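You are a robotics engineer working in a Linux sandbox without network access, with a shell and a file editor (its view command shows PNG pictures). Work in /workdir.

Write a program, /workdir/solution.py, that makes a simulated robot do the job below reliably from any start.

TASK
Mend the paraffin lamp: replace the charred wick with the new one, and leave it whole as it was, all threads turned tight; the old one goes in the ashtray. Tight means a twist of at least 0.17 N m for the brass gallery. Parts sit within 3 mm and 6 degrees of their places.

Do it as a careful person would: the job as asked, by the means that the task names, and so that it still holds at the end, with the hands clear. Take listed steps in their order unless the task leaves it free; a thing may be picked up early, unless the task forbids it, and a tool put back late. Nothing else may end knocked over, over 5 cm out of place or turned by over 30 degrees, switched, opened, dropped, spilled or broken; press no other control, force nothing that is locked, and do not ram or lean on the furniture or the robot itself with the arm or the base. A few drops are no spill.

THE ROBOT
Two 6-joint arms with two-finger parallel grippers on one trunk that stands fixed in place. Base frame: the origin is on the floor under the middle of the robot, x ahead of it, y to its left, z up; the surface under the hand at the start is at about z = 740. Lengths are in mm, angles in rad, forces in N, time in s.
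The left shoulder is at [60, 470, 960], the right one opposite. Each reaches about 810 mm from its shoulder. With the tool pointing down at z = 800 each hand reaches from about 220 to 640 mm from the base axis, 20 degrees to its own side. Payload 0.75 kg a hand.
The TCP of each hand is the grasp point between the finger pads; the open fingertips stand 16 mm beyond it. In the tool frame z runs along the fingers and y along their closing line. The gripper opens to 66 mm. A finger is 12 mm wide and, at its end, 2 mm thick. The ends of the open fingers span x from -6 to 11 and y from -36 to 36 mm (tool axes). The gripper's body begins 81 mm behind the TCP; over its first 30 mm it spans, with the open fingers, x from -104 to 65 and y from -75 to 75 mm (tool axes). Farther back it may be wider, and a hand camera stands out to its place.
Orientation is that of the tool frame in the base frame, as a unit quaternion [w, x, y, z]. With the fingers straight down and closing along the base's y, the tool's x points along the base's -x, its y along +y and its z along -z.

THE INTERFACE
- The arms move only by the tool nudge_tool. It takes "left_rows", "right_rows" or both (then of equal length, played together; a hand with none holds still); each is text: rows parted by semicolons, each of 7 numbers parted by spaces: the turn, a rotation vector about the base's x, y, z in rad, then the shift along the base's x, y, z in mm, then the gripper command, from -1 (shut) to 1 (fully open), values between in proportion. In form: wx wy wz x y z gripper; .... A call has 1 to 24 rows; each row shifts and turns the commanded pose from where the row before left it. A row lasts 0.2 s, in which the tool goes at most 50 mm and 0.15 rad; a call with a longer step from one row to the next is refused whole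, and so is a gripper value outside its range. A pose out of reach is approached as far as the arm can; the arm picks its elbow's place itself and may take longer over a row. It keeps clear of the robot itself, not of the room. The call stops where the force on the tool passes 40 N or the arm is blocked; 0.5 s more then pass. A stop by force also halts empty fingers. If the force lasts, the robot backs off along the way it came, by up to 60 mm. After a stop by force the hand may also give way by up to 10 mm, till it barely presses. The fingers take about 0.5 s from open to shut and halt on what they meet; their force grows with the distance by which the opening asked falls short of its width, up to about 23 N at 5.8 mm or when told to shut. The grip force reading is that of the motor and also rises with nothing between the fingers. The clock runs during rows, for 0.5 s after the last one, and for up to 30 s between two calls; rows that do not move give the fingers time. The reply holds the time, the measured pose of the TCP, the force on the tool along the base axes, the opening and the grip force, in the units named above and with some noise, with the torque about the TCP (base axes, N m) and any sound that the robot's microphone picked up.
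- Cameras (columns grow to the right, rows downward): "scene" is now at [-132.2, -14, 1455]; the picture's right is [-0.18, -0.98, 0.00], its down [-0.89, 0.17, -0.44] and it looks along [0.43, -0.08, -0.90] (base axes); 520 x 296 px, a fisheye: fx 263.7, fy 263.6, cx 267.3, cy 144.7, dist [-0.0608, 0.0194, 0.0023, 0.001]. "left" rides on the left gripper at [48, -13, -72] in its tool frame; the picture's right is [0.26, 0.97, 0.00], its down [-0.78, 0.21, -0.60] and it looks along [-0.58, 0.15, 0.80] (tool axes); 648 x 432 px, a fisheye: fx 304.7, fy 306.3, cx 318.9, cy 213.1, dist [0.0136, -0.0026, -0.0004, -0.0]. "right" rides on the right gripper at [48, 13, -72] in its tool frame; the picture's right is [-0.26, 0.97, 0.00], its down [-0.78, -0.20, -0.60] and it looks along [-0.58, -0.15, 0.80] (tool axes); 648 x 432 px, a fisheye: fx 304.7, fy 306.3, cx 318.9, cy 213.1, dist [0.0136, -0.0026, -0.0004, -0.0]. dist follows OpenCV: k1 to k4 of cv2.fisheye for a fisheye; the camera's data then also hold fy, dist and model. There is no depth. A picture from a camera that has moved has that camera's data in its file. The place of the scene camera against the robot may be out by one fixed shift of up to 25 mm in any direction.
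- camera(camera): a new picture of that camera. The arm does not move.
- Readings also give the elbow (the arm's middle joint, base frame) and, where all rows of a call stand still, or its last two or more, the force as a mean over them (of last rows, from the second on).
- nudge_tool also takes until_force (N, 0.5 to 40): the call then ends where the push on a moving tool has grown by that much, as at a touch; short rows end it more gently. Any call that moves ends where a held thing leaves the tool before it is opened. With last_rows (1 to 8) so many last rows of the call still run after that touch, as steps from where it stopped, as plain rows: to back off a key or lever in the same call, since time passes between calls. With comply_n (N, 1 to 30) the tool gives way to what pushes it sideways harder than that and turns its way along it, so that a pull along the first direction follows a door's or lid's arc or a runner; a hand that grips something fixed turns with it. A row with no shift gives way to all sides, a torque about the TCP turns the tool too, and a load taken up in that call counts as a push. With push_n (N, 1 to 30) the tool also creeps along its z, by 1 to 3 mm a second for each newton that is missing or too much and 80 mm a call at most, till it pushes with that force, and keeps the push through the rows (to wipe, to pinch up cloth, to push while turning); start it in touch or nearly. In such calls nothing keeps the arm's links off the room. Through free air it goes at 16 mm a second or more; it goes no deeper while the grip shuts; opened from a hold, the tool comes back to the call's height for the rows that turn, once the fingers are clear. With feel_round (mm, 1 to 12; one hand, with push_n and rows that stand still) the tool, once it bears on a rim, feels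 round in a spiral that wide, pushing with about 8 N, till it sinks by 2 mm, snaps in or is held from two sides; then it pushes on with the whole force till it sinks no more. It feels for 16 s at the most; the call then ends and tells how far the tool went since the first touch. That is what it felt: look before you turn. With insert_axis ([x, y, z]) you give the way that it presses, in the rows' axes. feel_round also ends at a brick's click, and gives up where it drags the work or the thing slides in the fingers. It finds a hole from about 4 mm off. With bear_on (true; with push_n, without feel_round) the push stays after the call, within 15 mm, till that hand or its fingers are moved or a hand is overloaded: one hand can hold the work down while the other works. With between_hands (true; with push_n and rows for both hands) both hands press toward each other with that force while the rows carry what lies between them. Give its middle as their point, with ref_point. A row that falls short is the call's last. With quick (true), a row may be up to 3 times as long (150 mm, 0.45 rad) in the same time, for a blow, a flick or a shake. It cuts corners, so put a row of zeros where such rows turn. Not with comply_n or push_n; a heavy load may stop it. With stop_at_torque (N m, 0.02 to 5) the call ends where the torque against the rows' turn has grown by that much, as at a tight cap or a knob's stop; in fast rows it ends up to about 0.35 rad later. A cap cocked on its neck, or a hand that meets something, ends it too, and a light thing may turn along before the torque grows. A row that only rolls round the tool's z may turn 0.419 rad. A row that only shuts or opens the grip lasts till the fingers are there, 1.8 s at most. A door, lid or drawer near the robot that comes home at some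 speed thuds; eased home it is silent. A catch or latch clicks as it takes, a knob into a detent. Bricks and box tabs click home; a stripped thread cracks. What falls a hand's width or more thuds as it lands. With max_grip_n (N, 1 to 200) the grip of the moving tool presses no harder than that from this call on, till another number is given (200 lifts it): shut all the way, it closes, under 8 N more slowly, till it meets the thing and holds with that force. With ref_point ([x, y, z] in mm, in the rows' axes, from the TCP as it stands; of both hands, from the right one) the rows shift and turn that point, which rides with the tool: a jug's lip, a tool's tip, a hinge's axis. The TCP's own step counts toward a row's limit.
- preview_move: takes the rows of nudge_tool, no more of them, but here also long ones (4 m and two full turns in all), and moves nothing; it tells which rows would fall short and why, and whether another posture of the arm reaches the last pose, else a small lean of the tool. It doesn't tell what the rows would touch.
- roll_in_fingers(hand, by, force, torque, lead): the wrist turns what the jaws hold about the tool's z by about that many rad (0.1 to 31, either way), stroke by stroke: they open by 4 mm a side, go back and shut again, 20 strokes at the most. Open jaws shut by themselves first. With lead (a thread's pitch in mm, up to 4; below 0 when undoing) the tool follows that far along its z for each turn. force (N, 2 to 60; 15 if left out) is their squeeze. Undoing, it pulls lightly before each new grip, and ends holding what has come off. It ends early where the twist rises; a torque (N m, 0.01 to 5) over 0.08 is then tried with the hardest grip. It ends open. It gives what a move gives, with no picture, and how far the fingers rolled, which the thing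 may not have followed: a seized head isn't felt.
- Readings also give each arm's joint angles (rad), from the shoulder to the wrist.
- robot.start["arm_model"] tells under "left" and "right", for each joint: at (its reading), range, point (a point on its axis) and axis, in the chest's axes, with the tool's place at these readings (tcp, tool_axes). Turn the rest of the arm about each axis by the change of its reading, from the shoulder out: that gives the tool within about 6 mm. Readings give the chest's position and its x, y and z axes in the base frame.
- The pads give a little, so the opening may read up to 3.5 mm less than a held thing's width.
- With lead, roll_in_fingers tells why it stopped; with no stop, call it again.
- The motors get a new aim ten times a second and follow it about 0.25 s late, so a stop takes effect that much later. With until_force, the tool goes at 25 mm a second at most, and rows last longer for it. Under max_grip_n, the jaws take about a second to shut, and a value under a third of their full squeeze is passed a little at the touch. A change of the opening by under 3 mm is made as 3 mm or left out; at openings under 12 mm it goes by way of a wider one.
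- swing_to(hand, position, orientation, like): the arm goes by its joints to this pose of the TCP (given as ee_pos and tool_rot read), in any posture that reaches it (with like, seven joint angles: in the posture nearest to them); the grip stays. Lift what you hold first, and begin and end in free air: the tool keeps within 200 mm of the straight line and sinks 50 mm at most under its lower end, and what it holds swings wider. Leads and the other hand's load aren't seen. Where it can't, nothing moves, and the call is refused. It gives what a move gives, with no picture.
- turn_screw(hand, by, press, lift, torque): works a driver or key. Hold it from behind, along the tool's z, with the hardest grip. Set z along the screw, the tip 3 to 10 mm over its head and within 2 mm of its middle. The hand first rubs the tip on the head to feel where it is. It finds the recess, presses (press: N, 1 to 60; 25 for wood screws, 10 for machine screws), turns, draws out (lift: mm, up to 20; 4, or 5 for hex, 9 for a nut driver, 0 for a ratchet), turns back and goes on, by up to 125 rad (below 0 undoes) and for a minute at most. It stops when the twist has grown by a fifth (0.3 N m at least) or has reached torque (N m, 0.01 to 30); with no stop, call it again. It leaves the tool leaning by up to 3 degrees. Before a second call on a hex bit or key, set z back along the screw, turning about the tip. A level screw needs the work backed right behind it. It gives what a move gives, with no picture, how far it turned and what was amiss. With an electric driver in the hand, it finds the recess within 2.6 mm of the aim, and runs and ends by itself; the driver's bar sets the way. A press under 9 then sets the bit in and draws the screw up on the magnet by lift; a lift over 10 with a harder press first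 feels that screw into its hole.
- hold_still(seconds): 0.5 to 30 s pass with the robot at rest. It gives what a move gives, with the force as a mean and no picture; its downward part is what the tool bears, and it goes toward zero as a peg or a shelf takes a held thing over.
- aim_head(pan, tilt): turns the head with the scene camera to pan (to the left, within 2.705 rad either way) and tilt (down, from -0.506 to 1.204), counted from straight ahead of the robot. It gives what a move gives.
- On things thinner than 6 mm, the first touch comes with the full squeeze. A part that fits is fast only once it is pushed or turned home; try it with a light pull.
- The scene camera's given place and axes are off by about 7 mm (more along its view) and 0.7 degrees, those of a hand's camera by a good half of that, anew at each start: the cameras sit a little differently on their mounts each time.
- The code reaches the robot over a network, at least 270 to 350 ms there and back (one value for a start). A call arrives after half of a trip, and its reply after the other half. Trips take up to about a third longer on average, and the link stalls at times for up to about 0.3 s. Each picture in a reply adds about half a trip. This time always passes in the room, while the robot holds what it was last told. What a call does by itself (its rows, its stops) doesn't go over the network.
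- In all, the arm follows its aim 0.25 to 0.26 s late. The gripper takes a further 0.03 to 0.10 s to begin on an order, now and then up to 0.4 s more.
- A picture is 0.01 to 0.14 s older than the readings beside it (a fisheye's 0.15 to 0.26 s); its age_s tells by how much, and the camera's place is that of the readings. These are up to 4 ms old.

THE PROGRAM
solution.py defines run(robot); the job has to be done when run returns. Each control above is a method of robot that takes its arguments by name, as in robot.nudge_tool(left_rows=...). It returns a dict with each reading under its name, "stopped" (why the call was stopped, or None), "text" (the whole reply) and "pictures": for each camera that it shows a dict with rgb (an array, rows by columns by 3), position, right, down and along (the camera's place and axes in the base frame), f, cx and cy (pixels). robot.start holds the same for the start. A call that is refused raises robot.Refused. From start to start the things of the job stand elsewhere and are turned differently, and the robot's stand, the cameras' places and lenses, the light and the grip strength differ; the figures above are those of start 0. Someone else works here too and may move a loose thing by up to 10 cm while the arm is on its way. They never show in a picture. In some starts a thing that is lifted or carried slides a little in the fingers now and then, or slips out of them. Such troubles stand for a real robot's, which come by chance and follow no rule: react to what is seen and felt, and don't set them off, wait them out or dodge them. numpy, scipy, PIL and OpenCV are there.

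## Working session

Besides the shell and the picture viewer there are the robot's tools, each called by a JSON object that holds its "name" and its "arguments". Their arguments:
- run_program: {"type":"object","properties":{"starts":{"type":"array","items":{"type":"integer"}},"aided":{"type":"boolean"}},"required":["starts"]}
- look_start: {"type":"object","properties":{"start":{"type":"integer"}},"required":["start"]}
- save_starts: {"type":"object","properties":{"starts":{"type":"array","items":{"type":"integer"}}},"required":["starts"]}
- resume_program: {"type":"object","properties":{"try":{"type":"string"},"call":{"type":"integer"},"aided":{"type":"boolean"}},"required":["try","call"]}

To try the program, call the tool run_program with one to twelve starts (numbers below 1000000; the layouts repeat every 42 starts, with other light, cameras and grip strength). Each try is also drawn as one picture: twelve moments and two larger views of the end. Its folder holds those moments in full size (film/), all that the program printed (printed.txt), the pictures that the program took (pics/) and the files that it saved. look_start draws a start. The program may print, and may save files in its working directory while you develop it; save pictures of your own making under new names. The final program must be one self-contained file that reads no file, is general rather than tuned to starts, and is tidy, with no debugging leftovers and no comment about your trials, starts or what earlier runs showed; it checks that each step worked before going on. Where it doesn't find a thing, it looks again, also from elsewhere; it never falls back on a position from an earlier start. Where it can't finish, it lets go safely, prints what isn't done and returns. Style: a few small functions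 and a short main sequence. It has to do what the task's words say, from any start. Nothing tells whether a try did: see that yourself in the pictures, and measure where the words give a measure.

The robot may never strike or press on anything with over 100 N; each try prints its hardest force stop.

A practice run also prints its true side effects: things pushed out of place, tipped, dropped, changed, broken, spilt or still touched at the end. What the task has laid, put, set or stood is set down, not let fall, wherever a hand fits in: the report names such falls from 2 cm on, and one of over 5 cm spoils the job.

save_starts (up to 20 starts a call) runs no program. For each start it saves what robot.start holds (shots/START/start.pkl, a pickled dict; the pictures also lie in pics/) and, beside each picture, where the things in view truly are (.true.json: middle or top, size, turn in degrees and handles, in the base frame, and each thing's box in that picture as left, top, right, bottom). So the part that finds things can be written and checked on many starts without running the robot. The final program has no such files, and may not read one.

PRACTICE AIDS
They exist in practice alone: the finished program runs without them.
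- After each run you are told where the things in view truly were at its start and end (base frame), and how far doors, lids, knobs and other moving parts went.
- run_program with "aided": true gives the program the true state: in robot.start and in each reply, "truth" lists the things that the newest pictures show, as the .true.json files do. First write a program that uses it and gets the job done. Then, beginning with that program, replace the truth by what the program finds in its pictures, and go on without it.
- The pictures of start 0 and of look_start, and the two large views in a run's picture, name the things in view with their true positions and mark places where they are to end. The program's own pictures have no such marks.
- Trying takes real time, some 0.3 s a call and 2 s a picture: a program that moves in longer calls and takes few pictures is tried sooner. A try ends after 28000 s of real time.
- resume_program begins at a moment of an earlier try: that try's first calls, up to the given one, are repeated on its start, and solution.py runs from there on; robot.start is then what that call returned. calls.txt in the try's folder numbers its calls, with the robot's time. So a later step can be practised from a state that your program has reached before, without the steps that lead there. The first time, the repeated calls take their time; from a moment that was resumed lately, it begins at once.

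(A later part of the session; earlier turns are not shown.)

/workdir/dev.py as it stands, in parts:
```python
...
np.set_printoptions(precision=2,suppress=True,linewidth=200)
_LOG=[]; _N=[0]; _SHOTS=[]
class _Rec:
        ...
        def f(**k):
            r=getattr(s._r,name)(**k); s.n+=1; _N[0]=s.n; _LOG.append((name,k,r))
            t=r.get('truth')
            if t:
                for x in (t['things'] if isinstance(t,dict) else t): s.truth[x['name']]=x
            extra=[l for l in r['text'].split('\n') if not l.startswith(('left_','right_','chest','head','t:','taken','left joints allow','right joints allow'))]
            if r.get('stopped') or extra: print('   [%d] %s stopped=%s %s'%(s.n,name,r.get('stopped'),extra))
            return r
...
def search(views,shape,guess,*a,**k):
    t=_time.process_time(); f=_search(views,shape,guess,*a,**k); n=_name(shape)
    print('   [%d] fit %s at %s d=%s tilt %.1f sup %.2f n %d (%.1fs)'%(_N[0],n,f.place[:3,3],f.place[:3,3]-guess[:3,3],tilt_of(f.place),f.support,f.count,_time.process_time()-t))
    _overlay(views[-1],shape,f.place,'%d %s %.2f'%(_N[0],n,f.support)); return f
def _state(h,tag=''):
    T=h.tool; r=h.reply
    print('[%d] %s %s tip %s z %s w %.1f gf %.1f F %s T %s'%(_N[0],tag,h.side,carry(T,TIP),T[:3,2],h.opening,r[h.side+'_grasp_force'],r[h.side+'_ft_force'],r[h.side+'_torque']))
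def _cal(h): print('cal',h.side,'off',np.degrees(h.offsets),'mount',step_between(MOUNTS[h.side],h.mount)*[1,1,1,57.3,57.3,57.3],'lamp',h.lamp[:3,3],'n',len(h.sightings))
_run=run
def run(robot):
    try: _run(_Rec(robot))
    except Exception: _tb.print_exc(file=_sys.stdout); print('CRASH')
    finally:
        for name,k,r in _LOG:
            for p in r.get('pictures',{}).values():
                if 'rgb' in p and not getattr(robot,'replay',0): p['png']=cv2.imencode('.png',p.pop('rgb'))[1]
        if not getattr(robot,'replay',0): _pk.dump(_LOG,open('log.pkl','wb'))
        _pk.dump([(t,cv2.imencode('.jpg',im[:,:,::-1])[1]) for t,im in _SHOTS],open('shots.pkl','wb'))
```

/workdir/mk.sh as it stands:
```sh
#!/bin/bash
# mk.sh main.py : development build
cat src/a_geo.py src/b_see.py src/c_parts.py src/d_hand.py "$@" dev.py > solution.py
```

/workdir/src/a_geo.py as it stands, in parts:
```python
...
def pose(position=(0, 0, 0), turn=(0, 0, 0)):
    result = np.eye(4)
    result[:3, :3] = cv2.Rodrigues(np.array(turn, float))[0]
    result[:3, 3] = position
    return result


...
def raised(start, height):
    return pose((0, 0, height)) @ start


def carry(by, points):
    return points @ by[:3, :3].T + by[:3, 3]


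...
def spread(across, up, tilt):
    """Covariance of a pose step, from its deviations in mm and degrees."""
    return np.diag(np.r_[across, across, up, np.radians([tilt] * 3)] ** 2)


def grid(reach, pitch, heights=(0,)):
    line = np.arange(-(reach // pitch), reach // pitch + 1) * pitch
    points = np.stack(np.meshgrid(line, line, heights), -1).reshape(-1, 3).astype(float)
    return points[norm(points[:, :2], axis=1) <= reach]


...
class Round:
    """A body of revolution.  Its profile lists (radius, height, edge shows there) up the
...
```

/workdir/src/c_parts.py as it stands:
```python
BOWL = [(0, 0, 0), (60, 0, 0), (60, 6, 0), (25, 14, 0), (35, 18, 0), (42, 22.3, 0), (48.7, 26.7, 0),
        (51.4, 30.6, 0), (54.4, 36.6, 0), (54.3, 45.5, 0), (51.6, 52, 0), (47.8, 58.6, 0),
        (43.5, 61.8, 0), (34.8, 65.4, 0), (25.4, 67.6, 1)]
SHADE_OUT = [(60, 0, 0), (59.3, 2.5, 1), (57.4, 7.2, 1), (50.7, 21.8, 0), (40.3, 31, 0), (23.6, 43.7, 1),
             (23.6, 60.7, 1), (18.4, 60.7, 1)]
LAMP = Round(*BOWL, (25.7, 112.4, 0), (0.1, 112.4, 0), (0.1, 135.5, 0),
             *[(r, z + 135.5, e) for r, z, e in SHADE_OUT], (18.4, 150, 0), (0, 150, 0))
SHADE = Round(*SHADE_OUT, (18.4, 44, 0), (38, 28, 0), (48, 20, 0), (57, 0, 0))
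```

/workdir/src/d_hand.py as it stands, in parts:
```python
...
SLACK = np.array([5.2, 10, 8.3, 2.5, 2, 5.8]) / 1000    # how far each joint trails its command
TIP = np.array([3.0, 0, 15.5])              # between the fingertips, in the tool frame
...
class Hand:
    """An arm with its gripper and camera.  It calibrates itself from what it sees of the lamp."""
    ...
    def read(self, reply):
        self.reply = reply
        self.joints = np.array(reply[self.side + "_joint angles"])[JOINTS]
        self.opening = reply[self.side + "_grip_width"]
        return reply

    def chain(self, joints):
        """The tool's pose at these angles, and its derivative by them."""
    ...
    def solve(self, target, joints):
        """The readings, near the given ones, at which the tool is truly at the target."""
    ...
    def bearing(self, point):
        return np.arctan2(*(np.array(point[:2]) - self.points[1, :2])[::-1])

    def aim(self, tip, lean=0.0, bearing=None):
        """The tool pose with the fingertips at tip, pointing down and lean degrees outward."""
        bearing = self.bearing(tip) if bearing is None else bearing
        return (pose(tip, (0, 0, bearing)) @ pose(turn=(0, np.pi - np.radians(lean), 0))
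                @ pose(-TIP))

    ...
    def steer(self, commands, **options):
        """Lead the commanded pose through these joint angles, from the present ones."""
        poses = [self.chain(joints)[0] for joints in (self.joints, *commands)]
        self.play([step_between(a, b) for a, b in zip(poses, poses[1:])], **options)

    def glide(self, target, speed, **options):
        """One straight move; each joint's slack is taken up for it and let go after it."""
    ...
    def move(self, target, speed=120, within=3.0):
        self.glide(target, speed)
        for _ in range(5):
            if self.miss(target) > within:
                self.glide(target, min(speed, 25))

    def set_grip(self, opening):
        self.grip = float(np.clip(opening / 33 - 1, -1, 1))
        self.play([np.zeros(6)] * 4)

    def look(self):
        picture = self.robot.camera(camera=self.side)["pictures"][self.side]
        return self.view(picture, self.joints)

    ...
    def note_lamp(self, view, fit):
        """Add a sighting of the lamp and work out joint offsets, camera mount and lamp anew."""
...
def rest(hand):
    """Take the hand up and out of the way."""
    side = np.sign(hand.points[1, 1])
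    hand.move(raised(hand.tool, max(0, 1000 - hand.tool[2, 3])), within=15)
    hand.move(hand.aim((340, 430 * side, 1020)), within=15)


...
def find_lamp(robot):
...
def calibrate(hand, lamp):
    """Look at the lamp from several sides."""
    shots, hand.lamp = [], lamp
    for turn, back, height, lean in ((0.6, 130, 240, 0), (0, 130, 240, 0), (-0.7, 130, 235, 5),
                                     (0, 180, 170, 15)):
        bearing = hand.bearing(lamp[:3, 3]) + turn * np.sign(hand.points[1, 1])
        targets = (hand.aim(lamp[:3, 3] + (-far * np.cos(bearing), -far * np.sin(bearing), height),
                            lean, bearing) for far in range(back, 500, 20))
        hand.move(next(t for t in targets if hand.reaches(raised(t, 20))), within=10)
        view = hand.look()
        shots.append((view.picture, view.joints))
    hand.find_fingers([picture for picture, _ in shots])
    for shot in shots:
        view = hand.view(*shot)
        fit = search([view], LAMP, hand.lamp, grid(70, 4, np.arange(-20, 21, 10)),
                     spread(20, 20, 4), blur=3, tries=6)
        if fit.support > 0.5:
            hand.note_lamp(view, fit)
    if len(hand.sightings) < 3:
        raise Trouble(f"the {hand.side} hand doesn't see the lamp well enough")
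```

View /workdir/v/a.png

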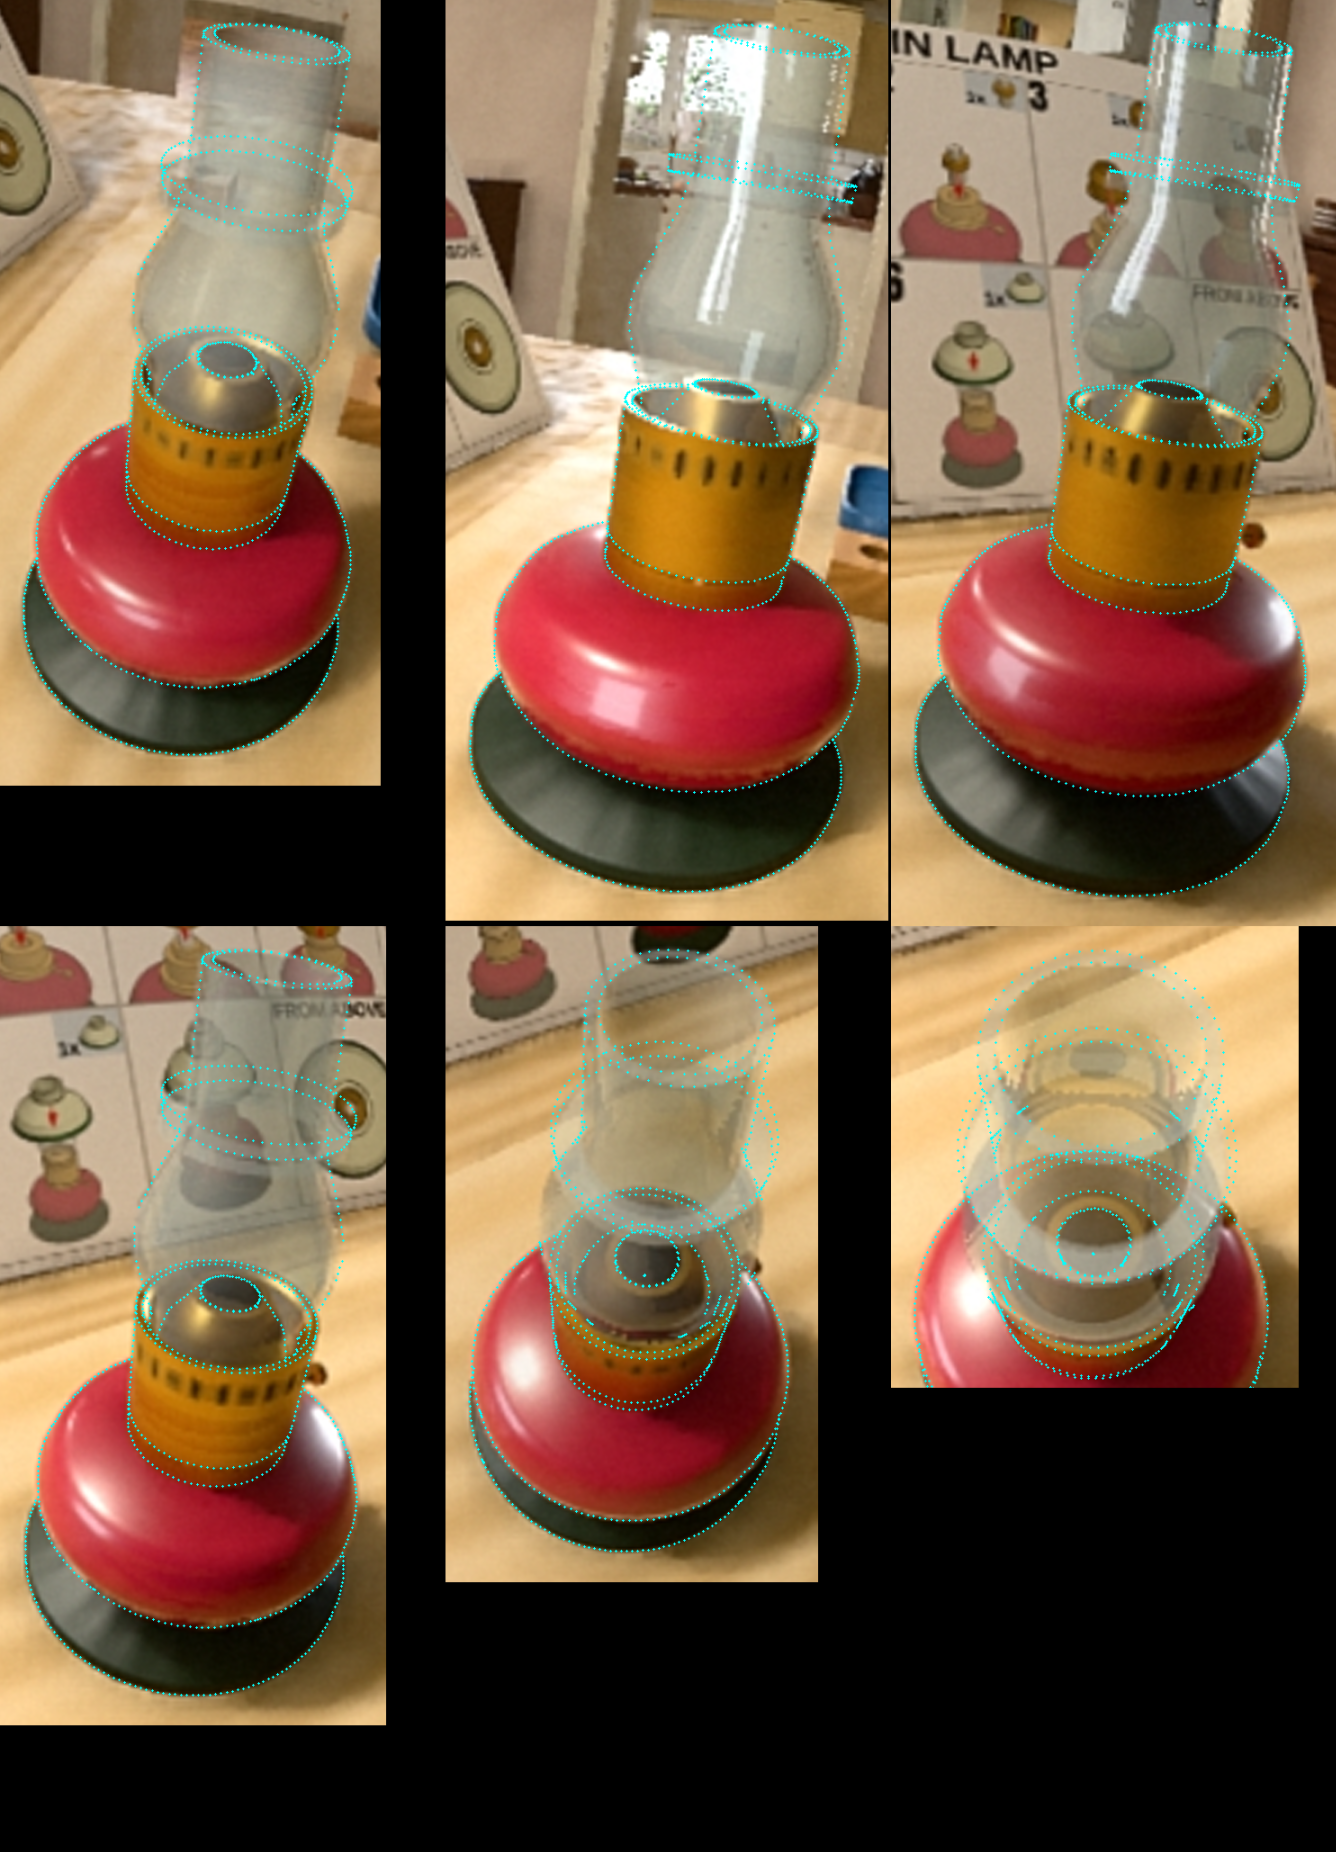

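```bash
cd /workdir; cat runs/008_start0/printed.txt | cut -c1-220; ls -la runs/00*/ | head -70; head -c 1500 runs/008_start0/calls.txt; cat e3.py
```

```text
   [6] fit LAMP at [442.72 140.28 739.1 ] d=[-7.28 40.28 -9.9 ] tilt 0.2 sup 0.72 n 187 (1.5s)
   [14] fit Fingers at [-6.32 -3.95  2.28] d=[-6.32 -3.95  2.28] tilt 0.2 sup 0.85 n 424 (1.8s)
   [14] fit LAMP at [427.98 137.03 756.12] d=[-14.73  -3.25   7.12] tilt 1.9 sup 0.67 n 480 (1.1s)
   [14] fit LAMP at [418.74 130.26 748.45] d=[-1.25  2.17 -0.26] tilt 0.1 sup 0.71 n 519 (1.2s)
   [14] fit LAMP at [418.82 133.3  746.61] d=[ 0.2   1.85 -1.81] tilt 0.3 sup 0.63 n 451 (1.0s)
   [14] fit LAMP at [417.54 135.23 750.09] d=[-0.45  1.91  2.33] tilt 0.3 sup 0.62 n 522 (1.4s)
cal right off [-0.55  0.49 -0.84  1.48  1.74 -0.99] mount [ 6.2   4.13 -2.42  0.05  0.1   0.13] lamp [416.94 132.84 748.09] n 4
   [25] fit Fingers at [ 1.02 -2.49 -5.89] d=[ 1.02 -2.49 -5.89] tilt 0.4 sup 0.93 n 424 (1.3s)
   [25] fit LAMP at [439.55 121.41 752.35] d=[ -3.17 -18.87   3.35] tilt 2.8 sup 0.44 n 495 (2.0s)
   [25] fit LAMP at [436.35 127.59 751.17] d=[ -6.37 -12.69   2.17] tilt 4.2 sup 0.61 n 507 (1.9s)
   [25] fit LAMP at [416.07 132.74 745.71] d=[-0.54  3.56 -2.79] tilt 0.9 sup 0.80 n 553 (1.5s)
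   [25] fit LAMP at [418.81 127.94 749.58] d=[ 0.55 -0.71  1.16] tilt 0.3 sup 0.82 n 553 (1.8s)
cal left off [-1.86  0.11 -0.27  3.9   2.64  0.67] mount [-1.03  2.14  5.89 -0.28  0.01 -0.02] lamp [416.27 130.06 748.7 ] n 3
[27]  left tip [372.18 173.42 976.8 ] z [ 0.19 -0.17 -0.97] w 66.1 gf 0.0 F [-1.0, 0.5, -1.2] T [0.07, -0.03, 0.0]
0 [ 1.98 -0.88  0.68] [-1.09  0.51 -2.84] [-0.72  0.98  0.15] [ 0.61 -0.29  1.84]
   [32] fit SHADE at [414.94 130.58 883.84] d=[-1.33  0.51 -0.36] tilt 0.1 sup 0.67 n 568 (0.5s)
1 [ 0.99 -2.12 -2.79] [0.41 1.17 0.09] [-0.63 -1.58  0.4 ] [0.98 1.9  1.08]
   [37] fit SHADE at [415.2  129.79 884.14] d=[-1.06 -0.28 -0.06] tilt 0.0 sup 0.68 n 518 (0.5s)
2 [-0.49  0.28  2.33] [-0.32 -0.41 -1.  ] [ 0.43 -0.05 -1.83] [-0.14 -1.36  0.55]
   [42] fit SHADE at [415.13 129.68 884.23] d=[-1.13 -0.38  0.03] tilt 0.1 sup 0.67 n 578 (0.5s)
3 [-1.45 -0.48 -1.19] [-0.17 -0.71  1.53] [-1.34  0.42 -0.91] [ 0.21 -0.05  1.48]
4 [-0.52 -0.83  1.08] [0.13 0.68 0.98] [-1.39  0.02 -1.18] [ 1.15 -1.66  1.4 ]
5 [ 1.56  1.13 -3.29] [ 0.7   1.11 -0.02] [-1.07 -1.62  3.3 ] [-0.51  0.99 -1.67]
6 [ 0.04 -0.98  1.27] [-0.67  0.53 -1.06] [ 1.45 -2.02  3.65] [-3.14  1.78 -4.44]
7 [ 2.67 -1.27 -1.72] [-0.26  0.73  0.83] [-0.81  0.15  0.83] [-1.    0.58  1.07]
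[70] down left tip [417.04 130.85 930.59] z [ 0.19 -0.17 -0.97] w 66.1 gf 0.1 F [5.2, -3.9, -0.7] T [0.09, 0.1, -0.1]
   [71] fit SHADE at [414.52 129.6  883.69] d=[-1.75 -0.46 -0.51] tilt 0.0 sup 0.67 n 750 (0.6s)
[72] shut left tip [417.04 130.85 930.59] z [ 0.19 -0.17 -0.97] w 46.2 gf 23.6 F [2.2, -2.5, -0.8] T [0.02, -0.11, -0.06]
   [73] fit SHADE at [416.08 131.24 883.76] d=[-0.19  1.17 -0.44] tilt 0.4 sup 0.62 n 713 (0.6s)
[15.98 -0.57 60.51] [-0.26  0.01 -0.97]
[74] up left tip [ 418.14  128.55 1016.24] z [ 0.19 -0.18 -0.97] w 46.2 gf 23.1 F [5.6, -5.5, 0.4] T [0.11, 0.09, -0.02]
   [75] fit SHADE at [417.12 128.79 969.42] d=[-0.03  0.02  0.01] tilt 0.5 sup 0.65 n 713 (0.6s)
[16.01 -0.58 60.49] [-0.26  0.01 -0.97]
[79] over left tip [437.7  438.69 812.3 ] z [ 0.26 -0.03 -0.97] w 46.2 gf 22.9 F [-0.3, -0.3, -1.7] T [0.05, 0.12, 0.06]
   [80] fit SHADE at [437.03 438.07 765.4 ] d=[ 0.15  0.1  -0.07] tilt 0.8 sup 0.68 n 712 (0.6s)
[15.89 -0.47 60.6 ] [-0.26  0.01 -0.97]
[81] set left tip [436.7  439.21 795.32] z [ 0.27 -0.02 -0.96] w 46.2 gf 23.1 F [-4.7, 1.9, 8.7] T [-0.25, 0.46, -0.11]
   [82] fit SHADE at [435.83 439.61 748.82] d=[-0.42  0.65  0.4 ] tilt 0.5 sup 0.69 n 713 (0.6s)
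[83] open left tip [437.83 438.22 794.29] z [ 0.27 -0.02 -0.96] w 66.1 gf 0.1 F [-3.0, -1.1, 2.6] T [0.01, 0.05, 0.04]
   [86] fit SHADE at [436.35 439.6  749.4 ] d=[ 0.53 -0.02  0.59] tilt 0.4 sup 0.70 n 515 (0.4s)
runs/002_start1/:
total 12
drwxr-xr-x  3 agent agent 4096 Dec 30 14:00 .
drwxr-xr-x 10 agent agent 4096 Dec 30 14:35 ..
drwxr-xr-x  2 agent agent 4096 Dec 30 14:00 pics

runs/005_start0/:
total 5380
drwxr-xr-x  4 agent agent    4096 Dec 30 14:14 .
drwxr-xr-x 10 agent agent    4096 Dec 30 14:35 ..
-rw-r--r--  1 agent agent     487 Jan  1  1970 calls.txt
drwxr-xr-x  2 agent agent    4096 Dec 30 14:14 film
-rw-r--r--  1 agent agent 1203489 Jan  1  1970 film.png
-rw-r--r--  1 agent agent 4270435 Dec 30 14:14 log.pkl
drwxr-xr-x  2 agent agent    4096 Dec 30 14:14 pics
-rw-r--r--  1 agent agent    4627 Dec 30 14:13 printed.txt
-rw-r--r--  1 agent agent    3025 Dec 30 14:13 solution.py

runs/006_start0/:
total 22740
drwxr-xr-x  4 agent agent     4096 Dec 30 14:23 .
drwxr-xr-x 10 agent agent     4096 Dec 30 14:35 ..
-rw-r--r--  1 agent agent    28207 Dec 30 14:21 ba.pkl
-rw-r--r--  1 agent agent     3228 Jan  1  1970 calls.txt
-rw-r--r--  1 agent agent 21900915 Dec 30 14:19 d.pkl
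drwxr-xr-x  2 agent agent     4096 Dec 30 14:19 film
-rw-r--r--  1 agent agent  1322477 Jan  1  1970 film.png
-rw-r--r--  1 agent agent     4674 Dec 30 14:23 pf.pkl
drwxr-xr-x  2 agent agent     4096 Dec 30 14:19 pics
-rw-r--r--  1 agent agent        0 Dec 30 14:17 printed.txt
-rw-r--r--  1 agent agent     3506 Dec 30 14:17 solution.py

runs/006_start12/:
total 22860
drwxr-xr-x  4 agent agent     4096 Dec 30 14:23 .
drwxr-xr-x 10 agent agent     4096 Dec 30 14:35 ..
-rw-r--r--  1 agent agent    25519 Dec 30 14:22 ba.pkl
-rw-r--r--  1 agent agent     3226 Jan  1  1970 calls.txt
-rw-r--r--  1 agent agent 21900525 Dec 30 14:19 d.pkl
drwxr-xr-x  2 agent agent     4096 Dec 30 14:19 film
-rw-r--r--  1 agent agent  1445719 Jan  1  1970 film.png
-rw-r--r--  1 agent agent     4674 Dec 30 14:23 pf.pkl
drwxr-xr-x  2 agent agent     4096 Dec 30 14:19 pics
-rw-r--r--  1 agent agent        0 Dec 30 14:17 printed.txt
-rw-r--r--  1 agent agent     3506 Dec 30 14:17 solution.py

runs/006_start5/:
total 22700
drwxr-xr-x  4 agent agent     4096 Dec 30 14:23 .
drwxr-xr-x 10 agent agent     4096 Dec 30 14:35 ..
-rw-r--r--  1 agent agent    28423 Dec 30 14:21 ba.pkl
-rw-r--r--  1 agent agent     3226 Jan  1  1970 calls.txt
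-rw-r--r--  1 agent agent 21902828 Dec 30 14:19 d.pkl
drwxr-xr-x  2 agent agent     4096 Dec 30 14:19 film
-rw-r--r--  1 agent agent  1274315 Jan  1  1970 film.png
-rw-r--r--  1 agent agent     4674 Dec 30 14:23 pf.pkl
drwxr-xr-x  2 agent agent     4096 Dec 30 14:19 pics
-rw-r--r--  1 agent agent        0 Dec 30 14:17 printed.txt
-rw-r--r--  1 agent agent     3506 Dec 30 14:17 solution.py

runs/007_start0/:
total 18208
drwxr-xr-x  4 agent agent     4096 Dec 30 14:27 .
drwxr-xr-x 10 agent agent     4096 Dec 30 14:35 ..
-rw-r--r--  1 agent agent      840 Jan  1  1970 calls.txt
-rw-r--r--  1 agent agent 17323804 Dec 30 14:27 d.pkl
drwxr-xr-x  2 agent agent     4096 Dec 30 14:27 film
-rw-r--r--  1 agent agent  1288156 Jan  1  1970 film.png
drwxr-xr-x  2 agent agent     4096 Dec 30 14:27 pics
-rw-r--r--  1 agent agent     2252 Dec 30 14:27 printed.txt
1 1.5 s nudge_tool
2 5.3 s nudge_tool
3 7.0 s nudge_tool
4 11.8 s nudge_tool
5 13.3 s aim_head
6 13.7 s camera
7 21.1 s nudge_tool
8 21.4 s camera
9 24.7 s nudge_tool
10 25.0 s camera
11 28.5 s nudge_tool
12 28.8 s camera
13 32.5 s nudge_tool
14 32.8 s camera
15 41.9 s nudge_tool
16 47.0 s nudge_tool
17 49.2 s nudge_tool
18 53.1 s nudge_tool
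19 53.4 s camera
20 56.6 s nudge_tool
21 57.0 s camera
22 60.4 s nudge_tool
23 60.8 s camera
24 64.2 s nudge_tool
25 64.6 s camera
26 76.2 s nudge_tool
27 78.1 s nudge_tool
28 81.4 s nudge_tool
29 83.0 s nudge_tool
30 84.7 s nudge_tool
31 86.3 s nudge_tool
32 86.7 s camera
33 89.2 s nudge_tool
34 90.8 s nudge_tool
35 92.5 s nudge_tool
36 94.1 s nudge_tool
37 94.5 s camera
38 97.0 s nudge_tool
39 98.7 s nudge_tool
40 100.3 s nudge_tool
41 102.0 s nudge_tool
42 102.3 s camera
43 104.9 s nudge_tool
44 106.6 s nudge_tool
45 108.2 s nudge_tool
46 109.8 s nudge_tool
47 111.7 s nudge_tool
48 113.4 s nudge_tool
49 115.1 s nudge_tool
50 116.7 s nudge_tool
51 118.4 s nudge_tool
52 120.0 s nudge_tool
53 121.7 s nudge_tool
54 123.3 s nudge_tool
55 125.2 s nudge_tool
56 126.8 s nudge_tool
57 128.5 s nudge_tool
58 130.2 s nudge_tool
59 132.0 s nudge_tool
60 133.7 s nudge_tool
61 135.3 s nudge_tool
62 137.0 s nudge_tool
63 138.6 s nudge_tool
64 140.3 s nudge_tool
65 143.1 s nudge_tool
66 144.8 s nudge_tool
67 146.4 s nudge_tool
68 148.1 s nudge_tool
69 149.7 s nudge_tool
70 151.4 s nudge_tool
71 151.7 s camera
72 154.4 s nudge_tool
73 154.7 s camera
74 def run(robot):
    x=X(robot); pics=[]
    x.goto('left',(330,330,1050)); x.goto('right',(300,-300,1050))
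    x.goto('left',(330,330,860),ori(90,-25),still=2); x.goto('right',(330,-260,900),ori(90,-15),still=2)
    for h in ('left','right'):
        for g in (1,.6,.2,-.2,-.6,-1,1):
            x.rel(h,g=g,still=5); x.show(h); pics.append((h,dict(x.last),x.pic(h)))
    x.goto('left',(330,330,1050),ori(0,0)); x.goto('right',(300,-260,1050),ori(0,0))
    x.goto('left',(260,60,1020),ori(0,0)); x.goto('right',(260,-130,1030),ori(80,55),still=2); x.show('left'); x.show('right')
    for yaw in (0,-45,-90,-135):
        x.goto('left',(260,60,1020),ori(yaw,0),still=2); pics.append(('other',dict(x.last),x.pic('right')))
    pickle.dump((robot.start,pics),open('d.pkl','wb'))
```

```bash
cd /workdir; python3 - <<'E'
import re
s=open('dev.py').read()
s=s.replace("""        for name,k,r in _LOG:
            for p in r.get('pictures',{}).values():
                if 'rgb' in p and not getattr(robot,'replay',0): p['png']=cv2.imencode('.png',p.pop('rgb'))[1]
        if not getattr(robot,'replay',0): _pk.dump(_LOG,open('log.pkl','wb'))
""","""        if not getattr(robot,'replay',0):
            _pk.dump([(n,k,{**r,'pictures':{c:{a:b for a,b in p.items() if a!='rgb'} for c,p in r.get('pictures',{}).items()}}) for n,k,r in _LOG],open('log.pkl','wb'))
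            _pk.dump(_VIEWS,open('views.pkl','wb'))
""").replace("_SHOTS=[]","_SHOTS=[]; _VIEWS=[]")
s=s.replace("_run=run","""def _keep(h,tag,place=None):
    v=h.look(); _VIEWS.append(dict(n=_N[0],tag=tag,pic={a:b for a,b in v.picture.items() if a!='rgb'},camera=v.camera,tool=h.tool,opening=h.opening,lamp=h.lamp,place=place)); return v
_run=run""")
open('dev.py','w').write(s)
s=open('src/d_hand.py').read()
s=s.replace('''    def set_grip(self''','''    def lower(self, target, pace=4.0, press=6.0):
        """Sink to the target in short steps, while the wrist keeps the load on its line.  It ends
        early where the arm has fallen press mm behind; gives the height that is left."""
        point = TIP if self.load is None else self.hold[:3, 3]
        goal, behind, pushed = carry(target, point), -4.0, np.zeros(6)
        for _ in range(60):
            tool, slope = self.chain(self.joints + self.offsets)
            at = carry(tool, point)
            if at[2] < goal[2] + 0.7 or behind > press:
                break
            drop = np.clip(at[2] - goal[2], 1.5, pace)
            step = np.linalg.solve(slope, (0, 0, -drop, 0, 0, 0))
            wrist = (slope[:3] + np.cross(slope[3:].T, at - tool[:3, 3]).T)[:2, 3:5]
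            step[3:5] += np.linalg.solve(wrist, 0.7 * np.clip(goal - at, -2, 2)[:2])
            way = np.where(np.abs(step) > 0.0006, np.sign(step), pushed)
            self.steer([self.joints + step + 0.6 * SLACK * (way - pushed)] * 2)
            behind, pushed = behind + drop - at[2] + carry(self.tool, point)[2], way
            print('      lower', carry(self.tool, point) - goal, round(behind, 1), self.reply[self.side + '_ft_force'])
        return carry(self.tool, point)[2] - goal[2]

    def set_grip(self''')
s=s.replace('''    for shot in shots:
        view = hand.view(*shot)
        fit = search([view], LAMP, hand.lamp, grid(70, 4, np.arange(-20, 21, 10)),
                     spread(20, 20, 4), blur=3, tries=6)
        if fit.support > 0.5:
            hand.note_lamp(view, fit)
''','''    for shifts, doubt in ((grid(70, 4, np.arange(-20, 21, 10)), spread(20, 20, 4)),
                          (grid(12, 1.5, np.arange(-8, 9, 2)), spread(6, 6, 1.5))):
        hand.sightings = []
        for shot in shots:
            view = hand.view(*shot)
            fit = search([view], LAMP, hand.lamp, shifts, doubt, blur=2.5, tries=5)
            if fit.support > 0.5:
                hand.note_lamp(view, fit)
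''')
open('src/d_hand.py','w').write(s)
E
cat >> src/c_parts.py <<'E'
CHIMNEY = Round((21.5, 0, 1), (21.5, 14, 0), (24.4, 23, 0), (27.3, 33, 0), (27.7, 41, 0), (23.5, 53, 0),
                (19, 64, 0), (17, 73.5, 0), (23, 73.5, 0), (23.2, 77.4, 1), (17, 77.5, 1), (16.6, 110.3, 1),
                (14.3, 110.3, 1), (0, 60, 0), clear=True)
FONT = Round(*BOWL, (25.7, 76.2, 1), (25.7, 112.8, 1), (23.8, 112.8, 1), (23.8, 100, 0), (0, 100, 0))


E
cat > e5.py <<'E'
def around(L,c,tag,views=((-.7,130,150,10),(-.7,130,90,30),(0,130,90,30),(0,90,150,10),(0,30,170,0))):
    for turn,back,height,lean in views:
        b=L.bearing(c)+turn; L.move(L.aim(c+(-back*np.cos(b),-back*np.sin(b),height),lean,b),within=8); _keep(L,tag,pose(c))
def held(L,shape,tag):
    v=_keep(L,tag,L.tool@L.hold); f=search([v],shape,L.tool@L.hold,grid(5,1.5),spread(3,3,3)); L.hold=inv(L.tool)@f.place; print('hold',L.hold[:3,3],L.hold[:3,2]); return v
def run(robot):
    L,R=Hand(robot,'left'),Hand(robot,'right')
    rest(L); R.read(L.reply); rest(R)
    lamp=find_lamp(robot)
    calibrate(L,lamp); _cal(L)
    c=L.lamp[:3,3]
    for shape,seat,tip,lean,lift,spot in((SHADE,135.5,183,15,85,(-60,330,0)),(CHIMNEY,99,188,10,45,(60,290,0))):
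        T=L.aim(c+(0,0,tip),lean); L.move(raised(T,70),within=8); L.move(raised(T,35),within=8)
        v=L.look(); f=search([v],shape,raised(L.lamp,seat),grid(6,1.5),spread(3,1,.3))
        T=L.aim((*f.place[:2,3],c[2]+tip),lean); L.lower(T,6)
        L.set_grip(0); _state(L,'shut'); L.load=shape; L.hold=inv(L.tool)@f.place; held(L,shape,'held')
        L.glide(raised(T,lift),40); _state(L,'up'); held(L,shape,'held')
        P=L.aim(c+spot+(0,0,tip-seat),lean)
        L.move(raised(P,seat+lift),within=8); L.move(raised(P,25),within=8); _state(L,'over'); held(L,shape,'held')
        L.lower(raised(P,-10)); _state(L,'set'); held(L,shape,'held'); p=L.tool@L.hold
        L.set_grip(66); L.load=None; L.glide(raised(P,60),40)
        v=_keep(L,'parked',p); f=search([v],shape,p,grid(6,1.5),spread(3,3,3))
        L.move(raised(P,160),within=8)
    L.move(L.aim(c+(0,0,190)),within=8); around(L,c,'gallery')
    T=L.aim(c+(0,0,96))@pose((3,0,0)); L.move(raised(T,70),within=8); L.move(raised(T,40),within=8)
    v=L.look(); f=search([v],FONT,L.lamp,grid(6,1.5),spread(3,1,.3))
    T=pose((*(f.place[:2,3]-c[:2]),0))@T; L.lower(T,6); _state(L); _keep(L,'gal0')
    for i in range(4):
        r=L.read(robot.roll_in_fingers(hand='left',by=-3.0,force=20,lead=-3)); _state(L,'rolled'); print(r['text']); _keep(L,'gal')
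        print(robot.truth.get('brass gallery'))
        if L.opening<53: break
E
./mk.sh e5.py
```

```text
(no output)
```

{"name": "run_program", "arguments": {"starts": [0], "aided": true}}

```text
start 0: the program ran to its end; ended at 295 s after 106 calls; force stops 1, the hardest at 40 N; side effects: pl font is still touched; pl gallery is still touched; picture: runs/009_start0/film.png
truly, at the start (base frame, mm): wick middle [300.0, 82.0, 769.0], turned 95.0 degrees; glass chimney middle [420.0, 130.0, 903.0], turned -90.0 degrees; opal shade middle [420.0, 130.0, 915.0], turned -90.0 degrees; brass gallery middle [420.0, 130.0, 843.0], turned -90.0 degrees; dish top [330.0, -130.0, 753.0], turned -90.0 degrees; ashtray middle [330.0, -130.0, 758.0], turned -90.0 degrees; lamp font middle [420.0, 130.0, 795.0], turned -90.0 degrees; lamp board middle [400.0, 130.0, 756.0], turned -90.0 degrees
truly, at the end (base frame, mm): wick middle [300.0, 82.0, 769.0], turned 95.0 degrees; burner cone middle [420.0, 130.0, 855.0], turned -90.0 degrees; glass chimney middle [485.0, 418.0, 804.0], turned -53.0 degrees; opal shade middle [361.0, 458.0, 779.0], turned -44.0 degrees; brass gallery middle [420.0, 130.0, 844.0], turned 39.0 degrees; charred wick middle [420.0, 131.0, 841.0], turned -90.0 degrees; dish top [330.0, -130.0, 753.0], turned -90.0 degrees; lamp font middle [420.0, 130.0, 795.0], turned -90.0 degrees; lamp board middle [400.0, 130.0, 756.0], turned -90.0 degrees; ashtray middle [330.0, -130.0, 758.0], turned -90.0 degrees; lamp leaflet middle [702.0, 14.0, 873.0], turned -95.0 degrees
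eft tip [418.17 124.39 826.58] z [-0.03 -0.   -1.  ] w 65.8 gf 0.1 F [-0.9, 1.5, 0.2] T [-0.13, -0.03, -0.04]
t: 259.2
left_ee_pos: [420.4, 118.9, 842.0]
left_tool_rot: [-0.016, 0.902, -0.43, 0.015]
left_ft_force: [-0.9, 1.5, 0.2]
left_mean force: [-1.12, 1.47, -0.23]
left_torque: [-0.13, -0.03, -0.04]
left_grip_width: 65.8
left_grasp_force: 0.1
left_joint angles: [0.789, 0.637, 0.0, 1.361, -0.044, 1.124, 3.058]
left_elbow: [219.0, 309.8, 1166.1]
right_ee_pos: [341.2, -431.0, 1041.4]
right_tool_rot: [-0.003, -0.071, 0.997, 0.01]
right_ft_force: [0.7, -0.4, 0.2]
right_mean force: [0.16, 0.06, 0.11]
right_torque: [0.02, 0.01, 0.01]
right_grip_width: 66.1
right_grasp_force: 0.0
right_joint angles: [0.124, -0.243, 0.0, 1.894, 0.021, 1.496, -0.023]
right_elbow: [46.0, -471.8, 1266.0]
chest position: [0.1, -0.0, 960.2]
chest axes: [[1.0, 0.0, 0.0], [0.0, 1.0, 0.0], [0.0, 0.0, 1.0]]
head pan, tilt: [0.101, 0.869]
stops so far: 1, the hardest at 40 N
fingers rolled: -2.234
strokes: 6
{'name': 'brass gallery', 'centre': [420.0, 130.0, 844.0], 'size': [50.0, 50.0, 37.0], 'yaw': 38.0, 'tilt': 0, 'foot_top_z': [826.0, 862.0]}
   [105] roll_in_fingers stopped=the grip shut on nothing ['stops so far: 1, the hardest at 40 N', 'fingers rolled: 0.0', 'strokes: 0', 'stopped: the grip shut on nothing']
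[105] rolled left tip [424.43 121.53 816.35] z [-0.02 -0.01 -1.  ] w 52.6 gf 15.7 F [-2.5, -0.6, 4.4] T [0.34, -0.51, 0.03]
t: 294.6
left_ee_pos: [425.8, 116.0, 831.3]
left_tool_rot: [-0.013, 0.905, -0.425, 0.02]
left_ft_force: [-2.5, -0.6, 4.4]
left_mean force: [0.98, -3.33, 4.98]
left_torque: [0.34, -0.51, 0.03]
left_grip_width: 52.6
left_grasp_force: 15.7
left_joint angles: [0.784, 0.665, 0.0, 1.347, -0.042, 1.098, 3.067]
left_elbow: [224.1, 306.0, 1159.0]
right_ee_pos: [341.2, -431.0, 1041.4]
right_tool_rot: [-0.003, -0.071, 0.997, 0.01]
right_ft_force: [-0.2, -0.1, 0.2]
right_mean force: [0.13, -0.1, -0.14]
right_torque: [0.02, -0.01, -0.01]
right_grip_width: 66.1
right_grasp_force: 0.1
right_joint angles: [0.124, -0.243, 0.0, 1.894, 0.021, 1.496, -0.023]
right_elbow: [46.0, -471.8, 1266.0]
chest position: [-0.0, -0.1, 960.2]
chest axes: [[1.0, 0.0, 0.0001], [0.0, 1.0, 0.0001], [-0.0001, -0.0001, 1.0]]
head pan, tilt: [0.101, 0.869]
stops so far: 1, the hardest at 40 N
fingers rolled: 0.0
strokes: 0
stopped: the grip shut on nothing
{'name': 'brass gallery', 'centre': [420.0, 130.0, 844.0], 'size': [50.0, 50.0, 37.0], 'yaw': 38.0, 'tilt': 0, 'foot_top_z': [826.0, 862.0]}
```

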